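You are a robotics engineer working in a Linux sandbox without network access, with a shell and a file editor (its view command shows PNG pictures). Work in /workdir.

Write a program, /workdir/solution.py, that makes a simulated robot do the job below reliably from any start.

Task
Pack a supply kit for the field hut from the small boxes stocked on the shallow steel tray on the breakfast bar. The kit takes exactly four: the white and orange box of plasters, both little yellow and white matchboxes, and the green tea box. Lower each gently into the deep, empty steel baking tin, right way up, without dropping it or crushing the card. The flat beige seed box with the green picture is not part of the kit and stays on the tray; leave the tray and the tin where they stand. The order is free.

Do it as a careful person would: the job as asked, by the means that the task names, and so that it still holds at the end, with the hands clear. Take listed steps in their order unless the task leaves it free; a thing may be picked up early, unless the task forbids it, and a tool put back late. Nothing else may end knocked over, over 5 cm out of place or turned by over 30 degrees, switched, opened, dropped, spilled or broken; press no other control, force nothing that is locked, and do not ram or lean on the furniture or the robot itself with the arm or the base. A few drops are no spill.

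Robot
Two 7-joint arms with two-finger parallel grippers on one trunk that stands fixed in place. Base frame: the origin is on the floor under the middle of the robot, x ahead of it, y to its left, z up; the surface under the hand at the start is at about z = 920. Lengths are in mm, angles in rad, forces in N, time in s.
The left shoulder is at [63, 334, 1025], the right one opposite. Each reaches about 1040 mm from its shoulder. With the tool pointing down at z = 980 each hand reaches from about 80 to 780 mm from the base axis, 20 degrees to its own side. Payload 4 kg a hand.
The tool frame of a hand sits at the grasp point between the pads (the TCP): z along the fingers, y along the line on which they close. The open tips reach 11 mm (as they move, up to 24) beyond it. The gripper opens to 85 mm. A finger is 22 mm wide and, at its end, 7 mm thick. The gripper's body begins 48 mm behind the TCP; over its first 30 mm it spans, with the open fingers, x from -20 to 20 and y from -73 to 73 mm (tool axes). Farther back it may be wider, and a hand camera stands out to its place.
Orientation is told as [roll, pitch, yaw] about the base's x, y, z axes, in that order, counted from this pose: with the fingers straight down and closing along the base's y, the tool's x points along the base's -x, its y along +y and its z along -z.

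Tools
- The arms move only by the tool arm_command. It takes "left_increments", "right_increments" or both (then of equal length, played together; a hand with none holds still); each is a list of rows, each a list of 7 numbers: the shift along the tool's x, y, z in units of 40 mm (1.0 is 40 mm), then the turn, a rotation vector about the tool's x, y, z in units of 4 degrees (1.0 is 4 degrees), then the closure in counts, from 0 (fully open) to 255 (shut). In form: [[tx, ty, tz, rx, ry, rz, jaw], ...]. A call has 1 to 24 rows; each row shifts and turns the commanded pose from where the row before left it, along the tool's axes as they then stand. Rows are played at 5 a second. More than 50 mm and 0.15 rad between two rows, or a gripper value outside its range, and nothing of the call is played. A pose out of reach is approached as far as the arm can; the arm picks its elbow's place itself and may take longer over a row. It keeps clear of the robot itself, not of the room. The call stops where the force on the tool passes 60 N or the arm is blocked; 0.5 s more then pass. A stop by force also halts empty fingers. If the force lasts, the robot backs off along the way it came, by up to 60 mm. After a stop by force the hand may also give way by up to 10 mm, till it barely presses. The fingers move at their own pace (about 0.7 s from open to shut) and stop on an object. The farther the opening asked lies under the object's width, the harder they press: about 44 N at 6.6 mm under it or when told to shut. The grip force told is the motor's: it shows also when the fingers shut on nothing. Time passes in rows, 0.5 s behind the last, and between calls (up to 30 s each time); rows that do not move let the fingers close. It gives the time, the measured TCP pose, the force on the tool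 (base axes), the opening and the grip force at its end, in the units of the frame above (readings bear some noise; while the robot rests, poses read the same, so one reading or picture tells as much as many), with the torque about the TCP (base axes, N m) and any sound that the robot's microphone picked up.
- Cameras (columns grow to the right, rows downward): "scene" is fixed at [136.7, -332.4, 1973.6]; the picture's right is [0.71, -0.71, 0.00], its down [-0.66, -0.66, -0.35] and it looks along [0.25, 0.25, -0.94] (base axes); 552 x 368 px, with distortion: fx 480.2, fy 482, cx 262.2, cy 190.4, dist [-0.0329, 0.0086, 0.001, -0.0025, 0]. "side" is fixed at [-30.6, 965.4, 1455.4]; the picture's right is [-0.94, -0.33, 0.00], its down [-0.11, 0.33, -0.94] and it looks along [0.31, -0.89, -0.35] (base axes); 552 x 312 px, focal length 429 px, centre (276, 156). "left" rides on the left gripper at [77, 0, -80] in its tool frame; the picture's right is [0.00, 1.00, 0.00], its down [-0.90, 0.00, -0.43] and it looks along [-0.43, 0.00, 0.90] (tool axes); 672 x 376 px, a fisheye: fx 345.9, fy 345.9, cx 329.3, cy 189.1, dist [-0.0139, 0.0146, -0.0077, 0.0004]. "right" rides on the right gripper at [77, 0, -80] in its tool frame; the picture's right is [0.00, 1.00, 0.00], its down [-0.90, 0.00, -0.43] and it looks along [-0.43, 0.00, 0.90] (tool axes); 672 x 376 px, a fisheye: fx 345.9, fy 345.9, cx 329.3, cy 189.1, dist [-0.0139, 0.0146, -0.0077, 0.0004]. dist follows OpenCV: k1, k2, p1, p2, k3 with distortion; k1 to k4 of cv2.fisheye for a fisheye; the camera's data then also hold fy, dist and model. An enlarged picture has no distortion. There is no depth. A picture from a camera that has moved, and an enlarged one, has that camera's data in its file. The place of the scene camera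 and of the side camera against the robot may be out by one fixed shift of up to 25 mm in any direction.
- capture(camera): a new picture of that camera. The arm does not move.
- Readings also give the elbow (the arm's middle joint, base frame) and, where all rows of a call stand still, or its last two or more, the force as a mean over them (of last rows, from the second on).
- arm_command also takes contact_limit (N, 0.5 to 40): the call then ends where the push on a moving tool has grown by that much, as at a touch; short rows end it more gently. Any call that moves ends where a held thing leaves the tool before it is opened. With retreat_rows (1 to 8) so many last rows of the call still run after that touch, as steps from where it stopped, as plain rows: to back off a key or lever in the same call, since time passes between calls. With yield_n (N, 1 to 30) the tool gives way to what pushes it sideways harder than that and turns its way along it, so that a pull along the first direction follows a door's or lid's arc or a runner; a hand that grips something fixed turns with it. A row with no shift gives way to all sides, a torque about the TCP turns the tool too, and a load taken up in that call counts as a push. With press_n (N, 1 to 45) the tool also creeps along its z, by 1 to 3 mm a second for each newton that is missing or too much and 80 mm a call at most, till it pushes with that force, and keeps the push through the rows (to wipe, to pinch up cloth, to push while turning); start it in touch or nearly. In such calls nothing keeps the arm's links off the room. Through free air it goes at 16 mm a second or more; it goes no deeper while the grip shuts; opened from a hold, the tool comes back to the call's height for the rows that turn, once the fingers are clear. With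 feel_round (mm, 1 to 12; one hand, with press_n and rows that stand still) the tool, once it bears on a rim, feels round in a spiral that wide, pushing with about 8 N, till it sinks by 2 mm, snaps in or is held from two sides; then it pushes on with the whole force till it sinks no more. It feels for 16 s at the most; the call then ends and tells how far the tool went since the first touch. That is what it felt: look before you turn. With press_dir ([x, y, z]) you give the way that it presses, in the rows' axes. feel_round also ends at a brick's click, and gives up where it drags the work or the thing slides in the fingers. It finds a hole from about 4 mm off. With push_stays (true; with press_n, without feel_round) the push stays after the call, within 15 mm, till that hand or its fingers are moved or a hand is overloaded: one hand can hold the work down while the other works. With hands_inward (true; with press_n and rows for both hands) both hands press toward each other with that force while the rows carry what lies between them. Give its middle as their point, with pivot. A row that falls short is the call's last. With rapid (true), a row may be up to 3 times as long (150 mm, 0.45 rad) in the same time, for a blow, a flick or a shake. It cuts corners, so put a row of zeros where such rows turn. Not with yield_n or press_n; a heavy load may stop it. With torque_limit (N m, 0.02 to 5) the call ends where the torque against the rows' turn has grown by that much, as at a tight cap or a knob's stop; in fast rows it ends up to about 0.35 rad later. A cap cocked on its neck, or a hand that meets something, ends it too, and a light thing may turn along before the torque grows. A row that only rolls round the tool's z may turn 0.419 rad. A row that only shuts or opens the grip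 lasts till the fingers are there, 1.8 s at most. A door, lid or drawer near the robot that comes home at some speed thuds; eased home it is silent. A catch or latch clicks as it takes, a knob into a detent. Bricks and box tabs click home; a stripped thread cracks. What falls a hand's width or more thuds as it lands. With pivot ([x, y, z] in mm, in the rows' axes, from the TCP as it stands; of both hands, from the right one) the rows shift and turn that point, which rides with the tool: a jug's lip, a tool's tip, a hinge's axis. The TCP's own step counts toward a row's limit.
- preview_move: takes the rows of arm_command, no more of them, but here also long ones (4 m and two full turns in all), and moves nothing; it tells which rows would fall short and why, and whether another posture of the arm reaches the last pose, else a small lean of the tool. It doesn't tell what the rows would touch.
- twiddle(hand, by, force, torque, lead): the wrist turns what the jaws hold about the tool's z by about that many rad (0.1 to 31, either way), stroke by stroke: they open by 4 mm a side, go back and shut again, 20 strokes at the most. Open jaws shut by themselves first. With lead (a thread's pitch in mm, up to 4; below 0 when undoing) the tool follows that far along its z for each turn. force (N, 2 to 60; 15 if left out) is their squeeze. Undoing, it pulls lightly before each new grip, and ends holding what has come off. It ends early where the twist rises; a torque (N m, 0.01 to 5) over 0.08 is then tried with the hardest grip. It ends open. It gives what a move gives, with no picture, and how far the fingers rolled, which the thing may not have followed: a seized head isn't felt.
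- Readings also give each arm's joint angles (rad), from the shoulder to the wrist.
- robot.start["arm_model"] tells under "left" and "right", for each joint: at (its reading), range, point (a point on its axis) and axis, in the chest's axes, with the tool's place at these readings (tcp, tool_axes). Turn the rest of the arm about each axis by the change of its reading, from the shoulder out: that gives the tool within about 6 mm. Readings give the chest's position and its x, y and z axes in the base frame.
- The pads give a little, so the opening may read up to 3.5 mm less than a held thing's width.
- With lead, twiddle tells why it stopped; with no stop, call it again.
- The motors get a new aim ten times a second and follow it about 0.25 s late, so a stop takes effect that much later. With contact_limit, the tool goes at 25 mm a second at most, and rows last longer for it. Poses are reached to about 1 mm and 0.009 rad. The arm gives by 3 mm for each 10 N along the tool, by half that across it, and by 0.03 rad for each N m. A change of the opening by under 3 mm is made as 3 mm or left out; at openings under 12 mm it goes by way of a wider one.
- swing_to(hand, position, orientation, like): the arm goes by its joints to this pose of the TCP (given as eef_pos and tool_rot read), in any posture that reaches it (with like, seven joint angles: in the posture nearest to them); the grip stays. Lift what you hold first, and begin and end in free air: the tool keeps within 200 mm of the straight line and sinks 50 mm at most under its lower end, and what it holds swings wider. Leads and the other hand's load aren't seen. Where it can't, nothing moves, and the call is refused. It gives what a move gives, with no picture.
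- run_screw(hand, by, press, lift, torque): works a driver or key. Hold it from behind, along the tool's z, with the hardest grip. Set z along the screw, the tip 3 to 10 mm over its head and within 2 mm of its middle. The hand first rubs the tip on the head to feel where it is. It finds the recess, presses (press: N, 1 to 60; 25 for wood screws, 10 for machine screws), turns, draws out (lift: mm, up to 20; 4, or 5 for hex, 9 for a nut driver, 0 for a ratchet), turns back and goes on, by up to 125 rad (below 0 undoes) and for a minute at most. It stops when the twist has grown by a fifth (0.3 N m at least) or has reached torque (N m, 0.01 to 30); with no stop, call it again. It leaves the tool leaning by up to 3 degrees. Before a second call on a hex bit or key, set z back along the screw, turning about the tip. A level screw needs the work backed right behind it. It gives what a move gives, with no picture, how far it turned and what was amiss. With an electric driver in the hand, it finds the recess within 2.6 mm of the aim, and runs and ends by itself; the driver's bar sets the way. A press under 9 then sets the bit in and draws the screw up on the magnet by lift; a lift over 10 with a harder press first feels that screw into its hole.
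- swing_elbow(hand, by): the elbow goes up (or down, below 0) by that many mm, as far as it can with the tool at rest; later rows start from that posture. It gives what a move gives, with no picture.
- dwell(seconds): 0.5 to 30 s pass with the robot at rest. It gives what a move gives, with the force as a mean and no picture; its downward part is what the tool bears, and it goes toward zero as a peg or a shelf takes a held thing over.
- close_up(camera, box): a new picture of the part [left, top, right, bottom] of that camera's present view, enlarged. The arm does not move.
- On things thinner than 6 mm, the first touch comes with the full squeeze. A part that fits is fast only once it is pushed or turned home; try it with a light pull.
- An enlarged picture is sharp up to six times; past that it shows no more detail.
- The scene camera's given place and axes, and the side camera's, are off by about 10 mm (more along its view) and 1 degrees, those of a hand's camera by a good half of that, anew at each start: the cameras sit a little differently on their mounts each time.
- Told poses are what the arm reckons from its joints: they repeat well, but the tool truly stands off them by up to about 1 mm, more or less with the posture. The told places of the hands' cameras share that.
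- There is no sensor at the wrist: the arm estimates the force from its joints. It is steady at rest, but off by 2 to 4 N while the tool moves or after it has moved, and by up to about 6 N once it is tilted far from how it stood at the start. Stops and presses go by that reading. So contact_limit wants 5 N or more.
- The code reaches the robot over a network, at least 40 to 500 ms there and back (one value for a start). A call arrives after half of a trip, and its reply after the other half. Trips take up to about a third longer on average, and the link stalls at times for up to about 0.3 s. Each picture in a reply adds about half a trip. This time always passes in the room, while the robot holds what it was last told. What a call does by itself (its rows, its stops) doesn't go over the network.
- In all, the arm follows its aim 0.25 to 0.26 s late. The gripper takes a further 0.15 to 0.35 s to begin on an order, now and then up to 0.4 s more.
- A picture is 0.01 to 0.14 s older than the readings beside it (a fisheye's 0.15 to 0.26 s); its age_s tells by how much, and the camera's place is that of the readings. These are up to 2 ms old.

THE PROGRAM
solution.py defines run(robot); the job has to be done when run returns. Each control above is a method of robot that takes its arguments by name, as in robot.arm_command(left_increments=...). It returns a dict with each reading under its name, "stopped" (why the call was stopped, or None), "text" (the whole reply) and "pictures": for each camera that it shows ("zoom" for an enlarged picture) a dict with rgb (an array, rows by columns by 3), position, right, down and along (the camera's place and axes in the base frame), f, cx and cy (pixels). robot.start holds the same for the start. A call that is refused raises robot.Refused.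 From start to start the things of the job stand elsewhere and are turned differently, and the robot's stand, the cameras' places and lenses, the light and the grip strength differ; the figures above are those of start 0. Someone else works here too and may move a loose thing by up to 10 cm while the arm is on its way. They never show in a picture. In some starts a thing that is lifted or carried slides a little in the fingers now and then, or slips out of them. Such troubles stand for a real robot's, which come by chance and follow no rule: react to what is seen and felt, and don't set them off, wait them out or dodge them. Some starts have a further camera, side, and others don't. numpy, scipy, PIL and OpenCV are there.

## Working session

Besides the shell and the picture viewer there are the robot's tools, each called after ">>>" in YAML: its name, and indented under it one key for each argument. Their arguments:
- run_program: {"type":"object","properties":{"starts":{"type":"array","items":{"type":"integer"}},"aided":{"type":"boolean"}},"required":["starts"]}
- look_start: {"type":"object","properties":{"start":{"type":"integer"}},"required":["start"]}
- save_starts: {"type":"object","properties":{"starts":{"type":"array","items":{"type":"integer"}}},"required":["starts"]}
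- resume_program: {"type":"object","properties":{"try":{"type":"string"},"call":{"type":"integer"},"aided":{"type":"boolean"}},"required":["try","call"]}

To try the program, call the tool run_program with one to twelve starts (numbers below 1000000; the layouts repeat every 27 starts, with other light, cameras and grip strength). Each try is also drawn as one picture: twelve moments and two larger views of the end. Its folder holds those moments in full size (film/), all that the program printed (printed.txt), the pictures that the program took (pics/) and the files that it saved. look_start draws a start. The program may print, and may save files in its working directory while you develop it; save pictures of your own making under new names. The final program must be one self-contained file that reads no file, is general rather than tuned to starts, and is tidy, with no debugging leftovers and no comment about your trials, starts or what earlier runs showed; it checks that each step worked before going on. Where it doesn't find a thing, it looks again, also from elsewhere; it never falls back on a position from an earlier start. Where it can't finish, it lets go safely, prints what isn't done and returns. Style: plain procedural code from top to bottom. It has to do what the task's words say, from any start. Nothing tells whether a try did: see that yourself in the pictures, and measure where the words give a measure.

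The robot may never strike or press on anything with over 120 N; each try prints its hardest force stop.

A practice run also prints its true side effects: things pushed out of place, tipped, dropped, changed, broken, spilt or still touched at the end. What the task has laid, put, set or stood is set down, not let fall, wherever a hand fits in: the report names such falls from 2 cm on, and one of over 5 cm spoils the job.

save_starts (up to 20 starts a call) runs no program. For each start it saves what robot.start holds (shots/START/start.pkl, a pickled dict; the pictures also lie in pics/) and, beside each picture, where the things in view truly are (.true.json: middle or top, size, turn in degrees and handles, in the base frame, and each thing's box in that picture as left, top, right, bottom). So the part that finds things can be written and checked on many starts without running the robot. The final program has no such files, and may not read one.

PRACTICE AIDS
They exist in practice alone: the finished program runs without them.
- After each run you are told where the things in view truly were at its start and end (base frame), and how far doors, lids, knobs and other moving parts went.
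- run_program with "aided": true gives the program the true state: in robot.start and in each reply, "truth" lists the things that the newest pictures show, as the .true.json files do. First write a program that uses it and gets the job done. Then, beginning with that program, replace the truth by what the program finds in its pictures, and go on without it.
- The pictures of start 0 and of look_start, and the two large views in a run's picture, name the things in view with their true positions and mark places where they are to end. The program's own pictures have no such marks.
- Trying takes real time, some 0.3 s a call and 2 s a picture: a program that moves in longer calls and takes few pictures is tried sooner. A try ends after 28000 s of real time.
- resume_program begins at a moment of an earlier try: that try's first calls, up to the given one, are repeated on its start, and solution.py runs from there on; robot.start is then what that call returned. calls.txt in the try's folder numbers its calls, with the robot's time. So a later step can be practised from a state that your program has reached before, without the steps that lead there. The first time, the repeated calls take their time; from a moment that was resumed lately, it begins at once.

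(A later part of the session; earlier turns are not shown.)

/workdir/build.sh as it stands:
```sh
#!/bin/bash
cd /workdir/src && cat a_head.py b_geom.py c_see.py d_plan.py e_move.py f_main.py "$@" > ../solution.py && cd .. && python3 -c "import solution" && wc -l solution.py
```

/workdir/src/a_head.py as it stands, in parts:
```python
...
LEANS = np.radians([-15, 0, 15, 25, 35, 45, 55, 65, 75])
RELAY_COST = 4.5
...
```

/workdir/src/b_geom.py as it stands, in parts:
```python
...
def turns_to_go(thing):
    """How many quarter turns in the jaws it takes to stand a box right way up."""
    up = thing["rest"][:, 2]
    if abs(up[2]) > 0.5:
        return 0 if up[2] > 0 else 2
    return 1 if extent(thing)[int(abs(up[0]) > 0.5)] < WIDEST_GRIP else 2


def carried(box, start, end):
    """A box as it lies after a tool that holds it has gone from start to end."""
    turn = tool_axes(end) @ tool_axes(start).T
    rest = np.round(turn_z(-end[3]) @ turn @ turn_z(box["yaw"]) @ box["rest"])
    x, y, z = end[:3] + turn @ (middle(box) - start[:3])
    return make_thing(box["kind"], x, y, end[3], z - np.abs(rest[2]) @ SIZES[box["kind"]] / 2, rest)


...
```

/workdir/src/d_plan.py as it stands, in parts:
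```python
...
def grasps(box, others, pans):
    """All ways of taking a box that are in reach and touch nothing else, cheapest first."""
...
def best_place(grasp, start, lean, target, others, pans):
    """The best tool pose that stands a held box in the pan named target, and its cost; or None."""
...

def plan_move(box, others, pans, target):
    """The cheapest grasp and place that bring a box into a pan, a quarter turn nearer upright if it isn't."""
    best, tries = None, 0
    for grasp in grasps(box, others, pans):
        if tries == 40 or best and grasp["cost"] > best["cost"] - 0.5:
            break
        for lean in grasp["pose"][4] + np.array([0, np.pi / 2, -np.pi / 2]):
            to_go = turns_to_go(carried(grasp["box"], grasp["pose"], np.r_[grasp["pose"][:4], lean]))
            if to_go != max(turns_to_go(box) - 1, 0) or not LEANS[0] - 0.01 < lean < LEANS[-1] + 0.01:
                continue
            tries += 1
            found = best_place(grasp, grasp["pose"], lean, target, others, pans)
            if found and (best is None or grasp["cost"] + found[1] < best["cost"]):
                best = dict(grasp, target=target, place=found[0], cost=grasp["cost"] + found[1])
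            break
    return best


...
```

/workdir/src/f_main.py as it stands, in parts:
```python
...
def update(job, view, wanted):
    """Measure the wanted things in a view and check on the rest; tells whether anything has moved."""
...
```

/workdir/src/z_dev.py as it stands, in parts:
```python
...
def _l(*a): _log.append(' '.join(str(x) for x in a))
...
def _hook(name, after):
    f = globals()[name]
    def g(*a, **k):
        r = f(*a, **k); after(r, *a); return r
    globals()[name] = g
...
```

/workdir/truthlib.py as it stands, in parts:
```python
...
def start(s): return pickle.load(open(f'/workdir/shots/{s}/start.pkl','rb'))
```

```bash
cd /workdir && python3 - <<'EOF'
def cut(p,a,b,new):
    s=open(p).read();i=s.index(a);j=s.index(b,i) if b else len(s);open(p,'w').write(s[:i]+new+s[j:])
cut('src/d_plan.py','def plan_move(',None,'''def plan_move(box, others, pans, target, turns_left):
    """The cheapest grasp and place that bring a box into a pan, that many quarter turns short of upright."""
    best, tries = None, 0
    for grasp in grasps(box, others, pans):
        if tries == 40 or best and grasp["cost"] > best["cost"] - 0.5:
            break
        for lean in grasp["pose"][4] + np.array([0, np.pi / 2, -np.pi / 2]):
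            result = carried(grasp["box"], grasp["pose"], np.r_[grasp["pose"][:4], lean])
            if turns_to_go(result) != turns_left or not LEANS[0] - 0.01 < lean < LEANS[-1] + 0.01:
                continue
            tries += 1
            found = best_place(grasp, grasp["pose"], lean, target, others, pans)
            if found and (best is None or grasp["cost"] + found[1] < best["cost"]):
                best = dict(grasp, target=target, place=found[0], cost=grasp["cost"] + found[1])
            break
    return best


def plan_box(box, others, pans):
    """The next move for a box: into the tin, or first to a handier place or lie on the tray."""
    direct = plan_move(box, others, pans, "tin", 0)
    if direct and direct["cost"] < RELAY_COST:
        return direct
    to_go = turns_to_go(box)
    if to_go:
        return (plan_move(box, others, pans, "tray", to_go - 1) or direct
                or plan_move(box, others, pans, "tray", to_go))
    relay = plan_move(box, others, pans, "tray", 0)
    onward = relay and plan_move(carried(relay["box"], relay["pose"], relay["place"]), others, pans, "tin", 0)
    return relay if onward and (direct is None or onward["cost"] < direct["cost"] - 2) else direct


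''')
EOF
python3 tplan3.py p '[1,2]' 40 | grep -v "tin [0-9]*s" ; python3 tplan3.py t '[1,2,3,4,5]' 24; python3 tplan3.py m '[1,2,3,4,5]' 24
```

```text
2 r2 ['tray'] 613,375 |l0>0 w72 2.5 tray|l0>0 w72 2.5 tray|l0>0 w72 2.5 tray|l0>0 w72 2.5 tray|l0>0 w72 2.5 tray LOOP
13 r1 [] 498,-130 NONE grasps 0 tip1
14 r2 [] 653,-191 NONE grasps 0 tip1
21 r1 ['tray'] 649,-1 |r0>0 w72 2.5 tray|r0>0 w72 2.5 tray|r0>0 w72 2.5 tray|r0>0 w72 2.5 tray|r0>0 w72 2.5 tray LOOP
ok 36 of 40
0 r2 ['tin'] 475,-320 |r-15>75 w70 4.5 tray|l-15>75 w60 6.0 tray|r35>35 w60 2.2 tin 7s
1 r5 ['tin'] 419,-311 |r-15>75 w60 2.6 tray|l-15>75 w60 4.0 tray|r15>15 w60 1.7 tin 4s
2 r4 ['tray'] 613,375 |l-15>75 w60 3.9 tray|l15>15 w60 2.4 tin 5s
3 r2 ['tray'] 595,75 |r-15>75 w70 3.9 tray|r-15>75 w60 3.8 tray|r15>15 w60 2.4 tin 7s
4 r4 ['tray'] 603,181 |r75>-15 w60 7.6 tray|r15>15 w60 1.6 tin 1s
5 r3 ['tin'] 586,-331 |r-15>75 w60 3.2 tray|r0>0 w60 1.6 tin 3s
6 r3 ['tray'] 566,251 |l-15>75 w60 3.9 tray|r35>35 w60 3.1 tin 3s
7 r1 [] 550,-88 |r-15>75 w70 3.0 tray|l-15>75 w60 7.8 tray|r35>35 w60 2.2 tin 4s
8 r2 ['tin'] 498,-218 NONE grasps 0 tip2
9 r4 ['tray'] 537,106 |l-15>75 w60 8.5 tray|r0>0 w60 1.6 tin 4s
10 r4 ['tray'] 480,38 |r-15>75 w60 3.9 tray|r35>35 w60 2.5 tin 4s
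11 r2 ['tin'] 641,-279 |r-15>75 w70 2.9 tray|l15>15 w60 1.7 tray|l15>15 w60 1.7 tray|l15>15 w60 1.7 tray|l15>15 w60 1.7 tray LOOP
12 r4 ['tray'] 698,83 |l15>15 w60 1.8 tray|l0>0 w60 1.6 tray|l0>0 w60 1.6 tray|l0>0 w60 1.6 tray|l0>0 w60 1.6 tray LOOP
13 r1 [] 569,-92 |l-15>75 w70 6.4 tray|l-15>75 w60 7.1 tray|r35>35 w60 2.4 tin 8s
14 r3 [] 653,-191 |r-15>75 w60 3.6 tray|r0>0 w60 2.0 tin 4s
15 r3 ['tray'] 441,108 |r-15>75 w60 4.1 tray|r15>15 w60 2.2 tin 5s
16 r4 [] 602,-143 |r-15>75 w60 3.4 tray|r15>15 w60 2.0 tin 3s
17 r5 ['tin'] 495,-203 |r35>35 w60 4.6 tray|r-15>75 w60 2.9 tray|l-15>75 w60 6.0 tray|r15>15 w60 1.7 tin 6s
18 r5 ['tray'] 429,97 |r-15>75 w60 3.3 tray|r-15>75 w60 3.6 tray|r0>0 w60 2.0 tin 7s
19 r2 ['tray'] 440,125 |r-15>75 w70 4.9 tray|r-15>75 w60 5.6 tray|r25>25 w60 2.1 tin 6s
20 r5 ['tin'] 448,-298 |r-15>75 w60 3.3 tray|l-15>75 w60 5.3 tray|r0>0 w60 1.7 tin 4s
21 r1 ['tin'] 470,-312 |r-15>75 w70 3.1 tray|l0>0 w60 1.6 tray|r-15>75 w60 4.1 tray|r15>15 w60 2.2 tin 5s
22 r5 [] 467,142 |l-15>75 w60 9.0 tray|l-15>75 w60 3.9 tray|r25>25 w60 2.0 tin 6s
23 r2 ['tray'] 484,47 |r-15>75 w70 3.4 tray|r-15>75 w60 4.4 tray|r25>25 w60 1.8 tin 5s
ok 21 of 24
0 r2 ['tin'] 475,-320 |r15>15 w16 1.6 tray|l0>0 w16 1.3 tray|l0>0 w16 1.3 tray|l0>0 w16 1.3 tray|l0>0 w16 1.3 tray LOOP
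1 r5 ['tin'] 464,-293 |l-15>75 w36 4.8 tray|l0>0 w16 1.2 tray|l0>0 w16 1.1 tray|l0>0 w16 1.1 tray|l0>0 w16 1.1 tray LOOP
2 r4 ['tray'] 566,323 |l0>0 w36 1.2 tray|l0>0 w36 1.1 tray|l0>0 w36 1.1 tray|l0>0 w36 1.1 tray|l0>0 w36 1.1 tray LOOP
3 r2 [] 530,-160 |r0>0 w16 1.1 tray|l0>0 w16 1.1 tray|l0>0 w16 1.1 tray|l0>0 w16 1.1 tray|l0>0 w16 1.1 tray LOOP
4 r4 ['tray'] 603,181 |l15>15 w16 2.2 tray|l0>0 w16 1.0 tray|l0>0 w16 1.0 tray|l0>0 w16 1.0 tray|l0>0 w16 1.0 tray LOOP
5 r3 ['tin'] 586,-331 |r15>15 w16 1.1 tray|l0>0 w16 1.0 tray|l0>0 w16 1.0 tray|l0>0 w16 1.0 tray|l0>0 w16 1.0 tray LOOP
6 r3 [] 518,-66 |l15>15 w16 5.0 tray|l0>0 w16 1.0 tray|l0>0 w16 1.0 tray|l0>0 w16 1.0 tray|l0>0 w16 1.0 tray LOOP
7 r1 ['tin'] 600,-226 |r15>15 w53 2.1 tray|l0>0 w53 1.6 tray|l0>0 w53 1.6 tray|l0>0 w53 1.6 tray|l0>0 w53 1.6 tray LOOP
8 r2 ['tin'] 515,-309 |r0>0 w16 1.4 tray|l0>0 w16 1.2 tray|l0>0 w16 1.2 tray|l0>0 w16 1.2 tray|l0>0 w16 1.2 tray LOOP
9 r4 ['tray'] 537,106 |l0>0 w16 1.0 tray|l0>0 w16 1.0 tray|l0>0 w16 1.0 tray|l0>0 w16 1.0 tray|l0>0 w16 1.0 tray LOOP
10 r4 ['tin'] 527,-177 |r0>0 w16 2.3 tray|l0>0 w16 1.0 tray|l0>0 w16 1.0 tray|l0>0 w16 1.0 tray|l0>0 w16 1.0 tray LOOP
11 r2 ['tin'] 641,-279 |r15>15 w16 1.2 tray|l0>0 w16 1.0 tray|l0>0 w16 1.0 tray|l0>0 w16 1.0 tray|l0>0 w16 1.0 tray LOOP
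12 r4 ['tin'] 688,-169 |r15>15 w16 1.1 tray|l0>0 w16 0.9 tray|l0>0 w16 0.9 tray|l0>0 w16 0.9 tray|l0>0 w16 0.9 tray LOOP
13 r1 [] 569,-92 |l0>0 w16 1.6 tray|l0>0 w16 1.2 tray|l0>0 w16 1.2 tray|l0>0 w16 1.2 tray|l0>0 w16 1.2 tray LOOP
14 r3 [] 653,-191 |r0>0 w16 1.1 tray|l0>0 w16 1.1 tray|l0>0 w16 1.1 tray|l0>0 w16 1.1 tray|l0>0 w16 1.1 tray LOOP
15 r3 [] 558,-70 |r0>0 w36 2.4 tray|l0>0 w36 1.3 tray|l0>0 w36 1.3 tray|l0>0 w36 1.3 tray|l0>0 w36 1.3 tray LOOP
16 r4 ['tin'] 551,-400 |r25>25 w16 4.3 tray|r15>15 w16 1.3 tray|l0>0 w16 1.1 tray|l0>0 w16 1.1 tray|l0>0 w16 1.1 tray LOOP
17 r5 ['tin'] 495,-203 |r-15>75 w53 7.2 tray|l0>0 w53 2.6 tray|l0>0 w53 1.4 tray|l0>0 w53 1.4 tray|l0>0 w53 1.4 tray LOOP
18 r5 ['tray'] 429,97 |r-15>75 w36 10.6 tray|r15>15 w36 2.2 tray|l0>0 w36 1.3 tray|l0>0 w36 1.3 tray|l0>0 w36 1.3 tray LOOP
19 r2 [] 410,-116 |l15>15 w16 3.3 tray|l0>0 w16 1.2 tray|l0>0 w16 1.2 tray|l0>0 w16 1.2 tray|l0>0 w16 1.2 tray LOOP
20 r5 ['tin'] 382,-288 |r-15>75 w36 5.7 tray|l0>0 w36 2.4 tray|l0>0 w36 1.3 tray|l0>0 w36 1.3 tray|l0>0 w36 1.3 tray LOOP
21 r1 ['tin'] 470,-312 |r0>0 w16 1.0 tray|r0>0 w16 1.0 tray|r0>0 w16 1.0 tray|r0>0 w16 1.0 tray|r0>0 w16 1.0 tray LOOP
22 r5 ['tin'] 672,-215 |r-15>75 w36 3.3 tray|l0>0 w16 0.9 tray|l0>0 w16 0.9 tray|l0>0 w16 0.9 tray|l0>0 w16 0.9 tray LOOP
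23 r2 ['tray'] 438,47 |l0>0 w16 1.6 tray|l0>0 w16 1.2 tray|l0>0 w16 1.2 tray|l0>0 w16 1.2 tray|l0>0 w16 1.2 tray LOOP
ok 0 of 24
```

```bash
cd /workdir && python3 - <<'EOF'
def cut(p,a,b,new):
    s=open(p).read();i=s.index(a);j=s.index(b,i) if b else len(s);open(p,'w').write(s[:i]+new+s[j:])
cut('src/d_plan.py','def plan_box(',None,'''def plan_step(box, others, pans):
    """The move that takes an upright box into the tin, or a fallen one a quarter turn nearer upright on the tray."""
    to_go = turns_to_go(box)
    return plan_move(box, others, pans, "tray" if to_go else "tin", max(to_go - 1, 0))


def plan_box(box, others, pans):
    """The next move for a box; if its next step is awkward, that is to a handier place on the tray."""
    direct = plan_step(box, others, pans)
    if direct and direct["cost"] < RELAY_COST:
        return direct
    relay = plan_move(box, others, pans, "tray", turns_to_go(box))
    onward = relay and plan_step(carried(relay["box"], relay["pose"], relay["place"]), others, pans)
    return relay if onward and (direct is None or onward["cost"] < direct["cost"] - 2) else direct


''')
EOF
cat > src/z_drop.py <<'EOF'


_D = {'kind': None, 'calls': 0, 'done': False}
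def _took(p, job, box, plan):
    _D['kind'] = p and box['kind']; _D['calls'] = 0
_hook('take', _took)
def tamper(spy, name, k):
    if 'victim' not in _D:
        rng = np.random.default_rng(int(spy.start['pictures']['scene']['rgb'].sum()))
        _D.update(victim=rng.choice(['plasters', 'plasters', 'plasters', 'tea', 'tea', 'matches']), share=rng.choice([0.1, 0.3, 0.5, 0.7, 1.0]), roll=rng.choice([0, 0, 1, -1]))
        _l('DROPPLAN', _D)
    if name == 'arm_command' and not _D['done'] and _D['kind'] == _D['victim']:
        _D['calls'] += 1
        if _D['calls'] == 2:
            key = [a for a in k if a.endswith('increments')][0]; rows = k[key]; n = max(1, int(_D['share'] * len(rows))); jaw = rows[0][6]
            r = _D['roll']
            spy.r.arm_command(**{key: rows[:n]})
            if r: spy.r.arm_command(**{key: [[0, 0, 0, 2 * r, 0, 0, jaw]] * 3})
            spy.r.arm_command(**{key: [[0] * 6 + [0]] * 5})
            if r: spy.r.arm_command(**{key: [[0, 0, 0, -2 * r, 0, 0, 0]] * 3})
            _D['done'] = True; _l('DROPPED')
            return {key: [[0] * 6 + [jaw]]}
    return k
EOF
./build.sh z_dev.py z_drop.py
```

```text
1257 solution.py
```

>>> run_program:
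  starts: [1,4,5,8,10,13]
  aided: true

```text
start 1: the program ran to its end; ended at 391 s after 159 calls; force stops 0; side effects: none; picture: runs/010_start1/film.png
truly, at the start (base frame, mm): box of plasters middle [577.0, 280.0, 976.0], turned -90.0 degrees; baking tin middle [455.0, -288.0, 945.0], turned 1.0 degrees; matches box middle [477.0, 280.0, 932.0], turned -90.0 degrees; matches box middle [477.0, 180.0, 932.0], turned -90.0 degrees; mountain tea box middle [577.0, 100.0, 959.0], turned -90.0 degrees; coffee tray middle [527.0, 180.0, 930.0], turned -90.0 degrees; okra seed box middle [477.0, 80.0, 930.0], turned -90.0 degrees
truly, at the end (base frame, mm): box of plasters middle [562.0, -308.0, 976.0], turned -89.0 degrees; baking tin middle [455.0, -288.0, 945.0], turned 1.0 degrees; matches box middle [513.0, -231.0, 932.0], turned -89.0 degrees; matches box middle [501.0, -299.0, 932.0], turned -89.0 degrees; mountain tea box middle [432.0, -276.0, 959.0], turned 91.0 degrees; ballpoint pen middle [399.0, -632.0, 924.0], turned -130.0 degrees
truly, parts that move: front van wheels turns from 0 (shut) to 360 (open) degrees: -0 at the start, -0 to -0 on the way, -0 at the end; biscuit tin lid turns from 0 (shut) to 110 (open) degrees: -0 at the start, -0 to -0 on the way, -0 at the end; rear van wheels turns from 0 (shut) to 360 (open) degrees: -0 at the start, -0 to -0 on the way, -0 at the end
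The kit is packed.

start 4: the program ran to its end; ended at 489 s after 182 calls; force stops 0; side effects: plaster box was dropped, not set down; picture: runs/010_start4/film.png
truly, at the start (base frame, mm): box of plasters middle [642.0, 272.0, 976.0], turned -90.0 degrees; baking tin middle [621.0, -288.0, 945.0], turned -10.0 degrees; matches box middle [542.0, 272.0, 932.0], turned -90.0 degrees; matches box middle [542.0, 172.0, 932.0], turned -90.0 degrees; mountain tea box middle [642.0, 92.0, 959.0], turned -90.0 degrees; okra seed box middle [542.0, 72.0, 930.0], turned -90.0 degrees
truly, at the end (base frame, mm): box of plasters middle [637.0, -46.0, 944.0], turned -8.0 degrees; baking tin middle [621.0, -288.0, 945.0], turned -10.0 degrees; matches box middle [702.0, -245.0, 932.0], turned -100.0 degrees; matches box middle [701.0, -313.0, 932.0], turned -100.0 degrees; mountain tea box middle [623.0, -276.0, 959.0], turned -100.0 degrees; ballpoint pen middle [399.0, -732.0, 924.0], turned -130.0 degrees
truly, parts that move: front van wheels turns from 0 (shut) to 360 (open) degrees: -0 at the start, -0 to -0 on the way, -0 at the end; biscuit tin lid turns from 0 (shut) to 110 (open) degrees: -0 at the start, -0 to -0 on the way, -0 at the end; rear van wheels turns from 0 (shut) to 360 (open) degrees: -0 at the start, -0 to -0 on the way, -0 at the end
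Not done: not standing in the tin: plasters

start 5: the program ran to its end; ended at 735 s after 341 calls; force stops 0; side effects: box was dropped, not set down; picture: runs/010_start5/film.png
truly, at the start (base frame, mm): box of plasters middle [642.0, 180.0, 976.0], turned -90.0 degrees; baking tin middle [612.0, -287.0, 945.0], turned -4.0 degrees; matches box middle [542.0, 180.0, 932.0], turned -90.0 degrees; matches box middle [542.0, 80.0, 932.0], turned -90.0 degrees; mountain tea box middle [642.0, 0.0, 959.0], turned -90.0 degrees; okra seed box middle [542.0, -20.0, 930.0], turned -90.0 degrees; coffee tray middle [592.0, 80.0, 930.0], turned -90.0 degrees
truly, at the end (base frame, mm): box of plasters middle [640.0, 176.0, 976.0], turned -93.0 degrees; baking tin middle [612.0, -287.0, 945.0], turned -4.0 degrees; matches box middle [686.0, -234.0, 932.0], turned -94.0 degrees; matches box middle [670.0, -302.0, 932.0], turned -94.0 degrees; mountain tea box middle [597.0, -274.0, 959.0], turned -95.0 degrees; ballpoint pen middle [399.0, -632.0, 924.0], turned -130.0 degrees
truly, parts that move: biscuit tin lid turns from 0 (shut) to 110 (open) degrees: -0 at the start, -0 to -0 on the way, -0 at the end; front van wheels turns from 0 (shut) to 360 (open) degrees: -0 at the start, -0 to -0 on the way, -0 at the end; rear van wheels turns from 0 (shut) to 360 (open) degrees: -0 at the start, -0 to -0 on the way, -0 at the end
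Not done: not standing in the tin: plasters

start 8: the program ran to its end; ended at 429 s after 163 calls; force stops 0; side effects: none; picture: runs/010_start8/film.png
truly, at the start (base frame, mm): box of plasters middle [523.0, 230.0, 976.0], turned -90.0 degrees; baking tin middle [530.0, -316.0, 945.0], turned -87.0 degrees; matches box middle [423.0, 230.0, 932.0], turned -90.0 degrees; matches box middle [423.0, 130.0, 932.0], turned -90.0 degrees; mountain tea box middle [523.0, 50.0, 959.0], turned -90.0 degrees; coffee tray middle [473.0, 130.0, 930.0], turned -90.0 degrees; okra seed box middle [423.0, 30.0, 930.0], turned -90.0 degrees
truly, at the end (base frame, mm): box of plasters middle [582.0, -409.0, 976.0], turned 93.0 degrees; baking tin middle [530.0, -316.0, 945.0], turned -87.0 degrees; matches box middle [524.0, -399.0, 932.0], turned 93.0 degrees; matches box middle [434.0, 142.0, 950.0], turned 161.0 degrees; mountain tea box middle [544.0, -316.0, 959.0], turned -177.0 degrees; ballpoint pen middle [449.0, -682.0, 924.0], turned -130.0 degrees
truly, parts that move: biscuit tin lid turns from 0 (shut) to 110 (open) degrees: -0 at the start, -0 to -0 on the way, -0 at the end; front van wheels turns from 0 (shut) to 360 (open) degrees: -0 at the start, -0 to -0 on the way, -0 at the end; rear van wheels turns from 0 (shut) to 360 (open) degrees: -0 at the start, -0 to -0 on the way, -0 at the end
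Not done: not standing in the tin: matches

start 10: the program ran to its end; ended at 411 s after 151 calls; force stops 0; side effects: none; picture: runs/010_start10/film.png
truly, at the start (base frame, mm): box of plasters middle [516.0, 180.0, 976.0], turned -90.0 degrees; baking tin middle [598.0, -288.0, 945.0], turned -90.0 degrees; matches box middle [416.0, 180.0, 932.0], turned -90.0 degrees; matches box middle [416.0, 80.0, 932.0], turned -90.0 degrees; mountain tea box middle [516.0, 0.0, 959.0], turned -90.0 degrees; okra seed box middle [416.0, -20.0, 930.0], turned -90.0 degrees; coffee tray middle [466.0, 80.0, 930.0], turned -90.0 degrees
truly, at the end (base frame, mm): box of plasters middle [655.0, -384.0, 976.0], turned 90.0 degrees; baking tin middle [598.0, -288.0, 945.0], turned -90.0 degrees; matches box middle [552.0, -323.0, 932.0], turned 179.0 degrees; matches box middle [609.0, -384.0, 932.0], turned -91.0 degrees; mountain tea box middle [592.0, -213.0, 954.0], turned 179.0 degrees; ballpoint pen middle [399.0, -732.0, 924.0], turned -130.0 degrees
truly, parts that move: front van wheels turns from 0 (shut) to 360 (open) degrees: -0 at the start, -0 to -0 on the way, -0 at the end; biscuit tin lid turns from 0 (shut) to 110 (open) degrees: -0 at the start, -0 to -0 on the way, -0 at the end; rear van wheels turns from 0 (shut) to 360 (open) degrees: -0 at the start, -0 to -0 on the way, -0 at the end
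Not done: not standing in the tin: tea

start 13: the program ran to its end; ended at 421 s after 155 calls; force stops 0; side effects: none; picture: runs/010_start13/film.png
truly, at the start (base frame, mm): box of plasters middle [512.0, 230.0, 976.0], turned -90.0 degrees; baking tin middle [535.0, -310.0, 945.0], turned -16.0 degrees; matches box middle [412.0, 230.0, 932.0], turned -90.0 degrees; matches box middle [412.0, 130.0, 932.0], turned -90.0 degrees; mountain tea box middle [512.0, 50.0, 959.0], turned -90.0 degrees; okra seed box middle [412.0, 30.0, 930.0], turned -90.0 degrees; coffee tray middle [462.0, 130.0, 930.0], turned -90.0 degrees
truly, at the end (base frame, mm): box of plasters middle [650.0, -295.0, 976.0], turned -106.0 degrees; baking tin middle [535.0, -310.0, 945.0], turned -16.0 degrees; matches box middle [597.0, -267.0, 932.0], turned -106.0 degrees; matches box middle [589.0, -337.0, 932.0], turned -105.0 degrees; mountain tea box middle [516.0, -291.0, 959.0], turned -106.0 degrees; ballpoint pen middle [349.0, -682.0, 924.0], turned -130.0 degrees; biscuit tin lid middle [655.0, -635.0, 1021.0], turned to -0.0 degrees (shut 0.0, open 110.0)
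truly, parts that move: biscuit tin lid turns from 0 (shut) to 110 (open) degrees: -0 at the start, -0 to -0 on the way, -0 at the end; front van wheels turns from 0 (shut) to 360 (open) degrees: -0 at the start, -0 to -0 on the way, -0 at the end; rear van wheels turns from 0 (shut) to 360 (open) degrees: -0 at the start, -0 to -0 on the way, -0 at the end
The kit is packed.
```

```bash
cd /workdir && for s in 1 4 5 8 10 13; do echo "== $s"; grep DROPPLAN runs/010_start$s/log.txt | cut -c40-; sed -n '/^DROPPED/,$p' runs/010_start$s/log.txt | grep -v "^   #" | sed 's/np.float64//g;s/array//g;s/  */ /g' | cut -c1-190 | head -34; done
```

```text
== 1
ne': False, 'victim': np.str_('plasters'), 'share': np.float64(0.3), 'roll': np.int64(1)}
DROPPED
 T box of p [602.0, 132.0, 977.0] -91.0 0
FIND True plas 602.2,133.3,-90 s1846 v1.00 c0.51 o0.68 ERR 1.3
 want seen tin 455.2,-287.0,-179 s9845 v0.90 c0.68 o0.73 ERR 1.0
 CHANGED UNSEEN plas 602.2,133.3,-90 s1846 v1.00 c0.51 o0.68 ERR 1.3
PLAN plas 602.2,133.3,-90 s1846 v1.00 c0.51 o0.68 ERR 1.3 ('right', 'tin', ([ 602.2 , 127.77, 1023.86, 7.85, 0.44]), ([ 562.01, -313.84, 1023.86, 7.87, 0.44]), (26.0), (50.0), (1.5))
 want seen plas 601.0,132.3,89 s272 v1.00 c0.58 o0.74 ERR 1.1
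 want seen plas 602.0,132.8,89 s206 v1.00 c0.46 o0.70 ERR 0.8
TAKE ok
 T box of p [602.0, 132.0, 1046.0] -91.0 0
 T box of p [560.0, -308.0, 1047.0] -90.0 0
 T box of p [562.0, -309.0, 991.0] -89.0 0
 T box of p [562.0, -308.0, 977.0] -89.0 1
LOWER 0.2
 T box of p [562.0, -308.0, 976.0] -89.0 0
 want seen plas 561.5,-307.8,91 s255 v1.00 c0.49 o0.74 ERR 0.5
 want seen tin 454.5,-288.2,-179 s8230 v0.74 c0.68 o0.81 ERR 0.6
real time 859 cpu 89
== 4
ne': False, 'victim': np.str_('plasters'), 'share': np.float64(0.7), 'roll': np.int64(0)}
DROPPED
 T box of p [613.0, -32.0, 946.0] -27.0 79
 T box of p [617.0, -34.0, 946.0] -24.0 79
 T box of p [623.0, -37.0, 945.0] -19.0 79
 T box of p [629.0, -41.0, 945.0] -15.0 79
 T box of p [629.0, -41.0, 945.0] -14.0 79
 T box of p [633.0, -44.0, 944.0] -11.0 79
 T box of p [634.0, -44.0, 944.0] -11.0 79
 T box of p [636.0, -45.0, 944.0] -9.0 79
 T box of p [637.0, -46.0, 944.0] -8.0 79
FIND True plas 638.8,-47.8,164 tip1 s601 v0.99 c0.78 o0.55 ERR 2.6
 want seen tin 621.8,-286.5,-10 s12691 v0.87 c0.98 o0.75 ERR 1.7
 CHANGED UNSEEN plas 638.8,-47.8,164 tip1 s601 v0.99 c0.78 o0.55 ERR 2.6
PLAN plas 638.8,-47.8,164 tip1 s601 v0.99 c0.78 o0.55 ERR 2.6 ('left', 'tray', ([639. , -47.16, 941.52, 7.57, -0.26]), ([549.11, 254.26, 977.15, 1.57, 1.31]), (72.0), 85.2, (4.2))
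 want UNSEEN plas 638.8,-47.8,164 tip1 s601 v0.99 c0.78 o0.55 ERR 2.6
TAKE FAILED
 want UNSEEN plas 638.8,-47.8,164 tip1 s601 v0.99 c0.78 o0.55 ERR 2.6
 want UNSEEN plas 638.8,-47.8,164 tip1 s601 v0.99 c0.78 o0.55 ERR 2.6
 want seen plas 635.3,-47.0,173 tip1 s563 v1.00 c0.76 o0.48 ERR 2.0
 MOVED
PLAN plas 635.3,-47.0,173 tip1 s563 v1.00 c0.76 o0.48 ERR 2.0 ('right', 'tray', ([633.46, -62.02, 941.52, 7.73, -0.26]), ([548.74, 125.93, 961.4 , 1.57, 1.31]), (72.0), 85.2, (3.6))
 want UNSEEN plas 635.3,-47.0,173 tip1 s563 v1.00 c0.76 o0.48 ERR 2.0
TAKE FAILED
 want seen plas 636.6,-45.5,172 tip1 s587 v1.00 c0.76 o0.53 ERR 0.6
PLAN plas 636.6,-45.5,172 tip1 s587 v1.00 c0.76 o0.53 ERR 0.6 ('right', 'tray', ([634.36, -60.47, 941.52, 7.71, -0.26]), ([548.74, 125.93, 961.4 , 1.57, 1.31]), (72.0), 85.2, (3.6))
 want UNSEEN plas 636.6,-45.5,172 tip1 s587 v1.00 c0.76 o0.53 ERR 0.6
TAKE FAILED
 want seen plas 637.3,-47.5,170 tip1 s662 v1.00 c0.80 o0.47 ERR 1.6
PLAN plas 637.3,-47.5,170 tip1 s662 v1.00 c0.80 o0.47 ERR 1.6 ('left', 'tray', ([637.44, -46.9 , 941.52, 7.68, -0.26]), ([549.11, 254.26, 977.15, 1.57, 1.31]), (72.0), 85.2, (4.2))
 want UNSEEN plas 637.3,-47.5,170 tip1 s662 v1.00 c0.80 o0.47 ERR 1.6
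TAKE FAILED
 want UNSEEN plas 637.3,-47.5,170 tip1 s662 v1.00 c0.80 o0.47 ERR 1.6
 want UNSEEN plas 637.3,-47.5,170 tip1 s662 v1.00 c0.80 o0.47 ERR 1.6
 want seen plas 637.3,-47.0,170 tip1 s571 v1.00 c0.77 o0.48 ERR 1.1
== 5
ne': False, 'victim': np.str_('tea'), 'share': np.float64(1.0), 'roll': np.int64(0)}
DROPPED
 T mountain [597.0, -274.0, 959.0] -95.0 0
FIND True tea 597.2,-274.5,-95 s14033 v1.00 c0.85 o0.69 ERR 0.5
 want seen tin 611.8,-287.5,176 s11624 v0.78 c0.99 o0.79 ERR 0.6
 CHANGED seen tea 597.2,-274.5,-95 s14033 v1.00 c0.85 o0.69 ERR 0.5
PLAN plas 642.5,178.6,-90 s335 v1.00 c0.62 o0.58 ERR 1.5 ('right', 'tin', ([ 642.39, 167.64, 1027.64, 7.85, 0.61]), ([ 711.73, -339.79, 1027.64, 7.52, 0.61]), (26.0), (50.0), (1.2))
 want seen plas 641.5,179.6,-90 s320 v1.00 c0.56 o0.77 ERR 0.7
 want seen plas 642.0,179.3,-91 s262 v1.00 c0.76 o0.66 ERR 0.7
 T box of p [642.0, 180.0, 977.0] -91.0 0
TAKE ok
 T box of p [631.0, 173.0, 1046.0] -91.0 1
 T box of p [709.0, -291.0, 1046.0] -108.0 0
 T box of p [709.0, -294.0, 1045.0] -108.0 0
 T box of p [709.0, -298.0, 1043.0] -108.0 0
 T box of p [710.0, -302.0, 1041.0] -108.0 1
 T box of p [709.0, -301.0, 1043.0] -109.0 1
 T box of p [708.0, -300.0, 1046.0] -109.0 1
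 T box of p [634.0, 161.0, 1047.0] -91.0 0
 T box of p [632.0, 174.0, 1046.0] -91.0 0
 T box of p [642.0, 180.0, 990.0] -90.0 0
 T box of p [641.0, 180.0, 977.0] -90.0 0
LOWER 0.4
 T box of p [641.0, 180.0, 976.0] -90.0 0
 want seen plas 641.2,179.9,89 s291 v1.00 c0.59 o0.72 ERR 0.3
 want seen tin 612.0,-287.2,176 s11259 v0.76 c0.99 o0.78 ERR 0.2
PLAN plas 641.2,179.9,89 s291 v1.00 c0.59 o0.72 ERR 0.3 ('right', 'tin', ([ 641.1 , 168.91, 1027.64, 1.56, 0.61]), ([ 712.07, -339.38, 1027.64, 7.52, 0.61]), (26.0), (50.0), (1.2))
 want seen plas 640.5,180.1,89 s325 v1.00 c0.66 o0.74 ERR 0.5
 want seen plas 641.2,178.6,89 s238 v1.00 c0.76 o0.63 ERR 1.4
 T box of p [641.0, 180.0, 977.0] -90.0 0
TAKE ok
 T box of p [631.0, 174.0, 1047.0] -90.0 0
 T box of p [708.0, -294.0, 1046.0] -108.0 0
 T box of p [709.0, -299.0, 1044.0] -108.0 1
 T box of p [708.0, -300.0, 1043.0] -108.0 1
== 8
ne': False, 'victim': np.str_('matches'), 'share': np.float64(0.5), 'roll': np.int64(-1)}
DROPPED
 T matches [502.0, -227.0, 932.0] 66.0 180
FIND True matc 502.2,-226.7,66 tip2 s5237 v1.00 c0.97 o0.72 ERR 0.4
 want seen tin 531.0,-316.5,93 s13687 v0.91 c0.98 o0.83 ERR 1.1
 CHANGED seen matc 502.2,-226.7,66 tip2 s5237 v1.00 c0.97 o0.72 ERR 0.4
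PLAN matc 502.2,-226.7,66 tip2 s5237 v1.00 c0.97 o0.72 ERR 0.4 ('left', 'tray', ([ 506.93, -215.82, 952.12, 1.16, -0.26]), ([427.95, 121.67, 962.37, 7.59, 1.31]), (36.0), (48.0), (9.5))
REACH FAILED right [ 260. -620. 1200. 0. 0.]
UNWIND right
 want seen matc 502.4,-227.7,66 tip2 s1309 v1.00 c0.97 o0.74 ERR 0.8
 want seen matc 502.4,-227.5,66 tip2 s1146 v1.00 c0.97 o0.70 ERR 0.6
 T matches [503.0, -227.0, 932.0] 66.0 180
TAKE ok
 T matches [502.0, -227.0, 961.0] 66.0 180
 T matches [502.0, -229.0, 947.0] 66.0 180
 T matches [502.0, -228.0, 932.0] 66.0 180
LOWER -0.8
 want seen matc 502.3,-229.9,66 tip2 s1309 v1.00 c0.97 o0.73
PLAN matc 502.3,-229.9,66 tip2 s1309 v1.00 c0.97 o0.73 ('left', 'tray', ([ 507.13, -219.04, 952.12, 1.15, -0.26]), ([427.95, 121.67, 962.37, 7.59, 1.31]), (36.0), (60.0), (9.0))
 want seen matc 502.3,-229.9,66 tip2 s1321 v1.00 c0.97 o0.74
 want seen matc 502.6,-229.1,66 tip2 s1184 v1.00 c0.98 o0.72
 T matches [502.0, -229.0, 932.0] 66.0 180
TAKE ok
 T matches [502.0, -229.0, 962.0] 66.0 180
 T matches [503.0, -228.0, 946.0] 66.0 179
 T matches [504.0, -229.0, 932.0] 66.0 180
LOWER 0.2
 want seen matc 503.0,-231.4,66 tip2 s1344 v1.00 c0.98 o0.75
PLAN matc 503.0,-231.4,66 tip2 s1344 v1.00 c0.98 o0.75 ('left', 'tray', ([ 507.76, -220.55, 952.12, 1.16, -0.26]), ([427.95, 121.67, 962.37, 7.59, 1.31]), (36.0), (60.0), (8.7))
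 want seen matc 503.0,-230.9,66 tip2 s1287 v1.00 c0.97 o0.71
 want seen matc 503.3,-230.2,66 tip2 s1166 v1.00 c0.97 o0.73
 T matches [504.0, -230.0, 932.0] 66.0 180
TAKE ok
 T matches [481.0, -207.0, 1042.0] 66.0 180
 T matches [430.0, 150.0, 1052.0] -80.0 90
== 10
ne': False, 'victim': np.str_('tea'), 'share': np.float64(0.5), 'roll': np.int64(0)}
DROPPED
 T matches [552.0, -323.0, 932.0] 179.0 0
 T mountain [592.0, -213.0, 954.0] 179.0 90
FIND True tea 591.3,-212.4,-1 tip2 s7440 v1.00 c0.85 o0.80 ERR 0.9
 want seen tin 597.5,-287.8,89 s14589 v0.97 c0.97 o0.80 ERR 0.6
 CHANGED seen tea 591.3,-212.4,-1 tip2 s7440 v1.00 c0.85 o0.80 ERR 0.9
PLAN tea 591.3,-212.4,-1 tip2 s7440 v1.00 c0.85 o0.80 ERR 0.9 ('right', 'tray', ([ 591.05, -212.42, 966.17, -0.02, -0.26]), ([441.16, 61.41, 983.78, 1.82, 1.31]), (70.0), 85.2, (3.7))
 want UNSEEN tea 591.3,-212.4,-1 tip2 s7440 v1.00 c0.85 o0.80 ERR 0.9
TAKE FAILED
 want seen tea 591.8,-212.4,-1 tip2 s1502 v1.00 c0.81 o0.81 ERR 0.6
PLAN tea 591.8,-212.4,-1 tip2 s1502 v1.00 c0.81 o0.81 ERR 0.6 ('right', 'tray', ([ 591.55, -212.42, 966.17, -0.02, -0.26]), ([441.16, 61.41, 983.78, 1.82, 1.31]), (70.0), 85.2, (3.7))
 want UNSEEN tea 591.8,-212.4,-1 tip2 s1502 v1.00 c0.81 o0.81 ERR 0.6
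TAKE FAILED
 want seen tea 591.5,-212.4,-1 tip2 s1450 v1.00 c0.80 o0.81 ERR 0.7
PLAN tea 591.5,-212.4,-1 tip2 s1450 v1.00 c0.80 o0.81 ERR 0.7 ('right', 'tray', ([ 591.3 , -212.42, 966.17, -0.02, -0.26]), ([441.16, 61.41, 983.78, 1.82, 1.31]), (70.0), 85.2, (3.7))
 want UNSEEN tea 591.5,-212.4,-1 tip2 s1450 v1.00 c0.80 o0.81 ERR 0.7
TAKE FAILED
 want seen tea 591.8,-212.4,-1 tip2 s1489 v1.00 c0.81 o0.80 ERR 0.6
PLAN plas 516.6,178.7,-90 s290 v1.00 c0.71 o0.62 ERR 1.5 ('right', 'tin', ([ 516.56, 176.83, 1018.85, 7.85, 0.26]), ([ 653.63, -381.08, 1018.85, 4.7 , 0.26]), (26.0), (50.0), (0.9))
 want seen plas 516.1,179.7,-90 s267 v1.00 c0.80 o0.67 ERR 0.3
 want seen plas 515.6,179.9,-90 s281 v1.00 c0.80 o0.66 ERR 0.4
 T box of p [516.0, 180.0, 977.0] -90.0 0
TAKE ok
 T box of p [510.0, 174.0, 1066.0] -90.0 0
 T box of p [607.0, -192.0, 1067.0] 151.0 0
 T box of p [654.0, -383.0, 1066.0] 90.0 0
 T box of p [654.0, -383.0, 1067.0] 90.0 0
 T box of p [654.0, -384.0, 991.0] 90.0 0
 T box of p [654.0, -384.0, 977.0] 90.0 0
LOWER 0.4
 T box of p [655.0, -384.0, 976.0] 90.0 0
 want seen plas 651.5,-383.8,-92 s98 v1.00 c0.36 o0.57 ERR 3.5
PLAN tea 591.8,-212.4,-1 tip2 s1489 v1.00 c0.81 o0.80 ERR 0.6 ('right', 'tray', ([ 591.55, -212.42, 966.17, -0.02, -0.26]), ([441.16, 61.41, 983.78, 1.82, 1.31]), (70.0), 85.2, (3.7))
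 want UNSEEN tea 591.8,-212.4,-1 tip2 s1489 v1.00 c0.81 o0.80 ERR 0.6
== 13
ne': False, 'victim': np.str_('plasters'), 'share': np.float64(0.1), 'roll': np.int64(0)}
DROPPED
 T box of p [457.0, 187.0, 937.0] -90.0 90
FIND True plas 458.2,186.8,-90 tip1 s4180 v1.00 c0.79 o0.73 ERR 1.2
 want seen tin 535.2,-310.0,164 s11711 v0.77 c0.99 o0.81 ERR 0.2
 CHANGED UNSEEN plas 458.2,186.8,-90 tip1 s4180 v1.00 c0.79 o0.73 ERR 1.2
PLAN plas 458.2,186.8,-90 tip1 s4180 v1.00 c0.79 o0.73 ERR 1.2 ('right', 'tray', ([457.57, 186.81, 945.52, 9.42, -0.26]), ([423.29, 95.73, 977.15, 1.83, 1.31]), (72.0), 85.2, (4.3))
 want seen plas 458.7,186.3,-90 tip1 s841 v1.00 c0.77 o0.67 ERR 1.9
 T box of p [445.0, 105.0, 937.0] -96.0 90
 T box of p [445.0, 102.0, 937.0] -96.0 90
 want seen plas 445.7,102.3,-96 tip1 s662 v0.98 c0.74 o0.64 ERR 0.8
 MOVED
TAKE FAILED
PLAN plas 445.7,102.3,-96 tip1 s662 v0.98 c0.74 o0.64 ERR 0.8 ('right', 'tray', ([476.4 , 99.09, 945.52, 9.32, -0.26]), ([459.6 , 223.98, 945.65, 1.83, 1.31]), (72.0), 85.2, (6.5))
 want seen plas 446.0,102.1,-96 tip1 s792 v0.97 c0.78 o0.70 ERR 1.0
 want seen plas 446.0,102.6,-96 tip1 s610 v0.90 c0.82 o0.65 ERR 1.1
TAKE ok
 T box of p [445.0, 102.0, 976.0] -96.0 90
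 T box of p [457.0, 232.0, 1017.0] -165.0 1
 T box of p [457.0, 233.0, 1018.0] -165.0 0
 T box of p [457.0, 233.0, 991.0] -166.0 0
 T box of p [457.0, 233.0, 985.0] -166.0 0
LOWER 7.9
 T box of p [457.0, 233.0, 976.0] -166.0 0
 want seen plas 457.4,232.4,104 s626 v1.00 c0.88 o0.58 ERR 0.7
 want seen tin 535.5,-310.0,164 s11690 v0.77 c0.98 o0.82 ERR 0.5
PLAN plas 457.4,232.4,104 s626 v1.00 c0.88 o0.58 ERR 0.7 ('right', 'tin', ([ 455.57, 231.99, 1018.85, 6.53, 0.26]), ([ 649.85, -297.26, 1018.85, 7.57, 0.26]), (26.0), (50.0), (0.6))
 want seen plas 457.9,229.9,104 s358 v1.00 c0.58 o0.75 ERR 3.2
 want seen plas 457.6,231.9,104 s260 v1.00 c0.63 o0.68 ERR 1.2
 T box of p [457.0, 232.0, 977.0] -166.0 1
TAKE ok
 T box of p [458.0, 233.0, 1047.0] -166.0 1
 T box of p [647.0, -296.0, 1046.0] -106.0 0
 T box of p [650.0, -296.0, 990.0] -106.0 1
 T box of p [650.0, -295.0, 977.0] -106.0 0
```

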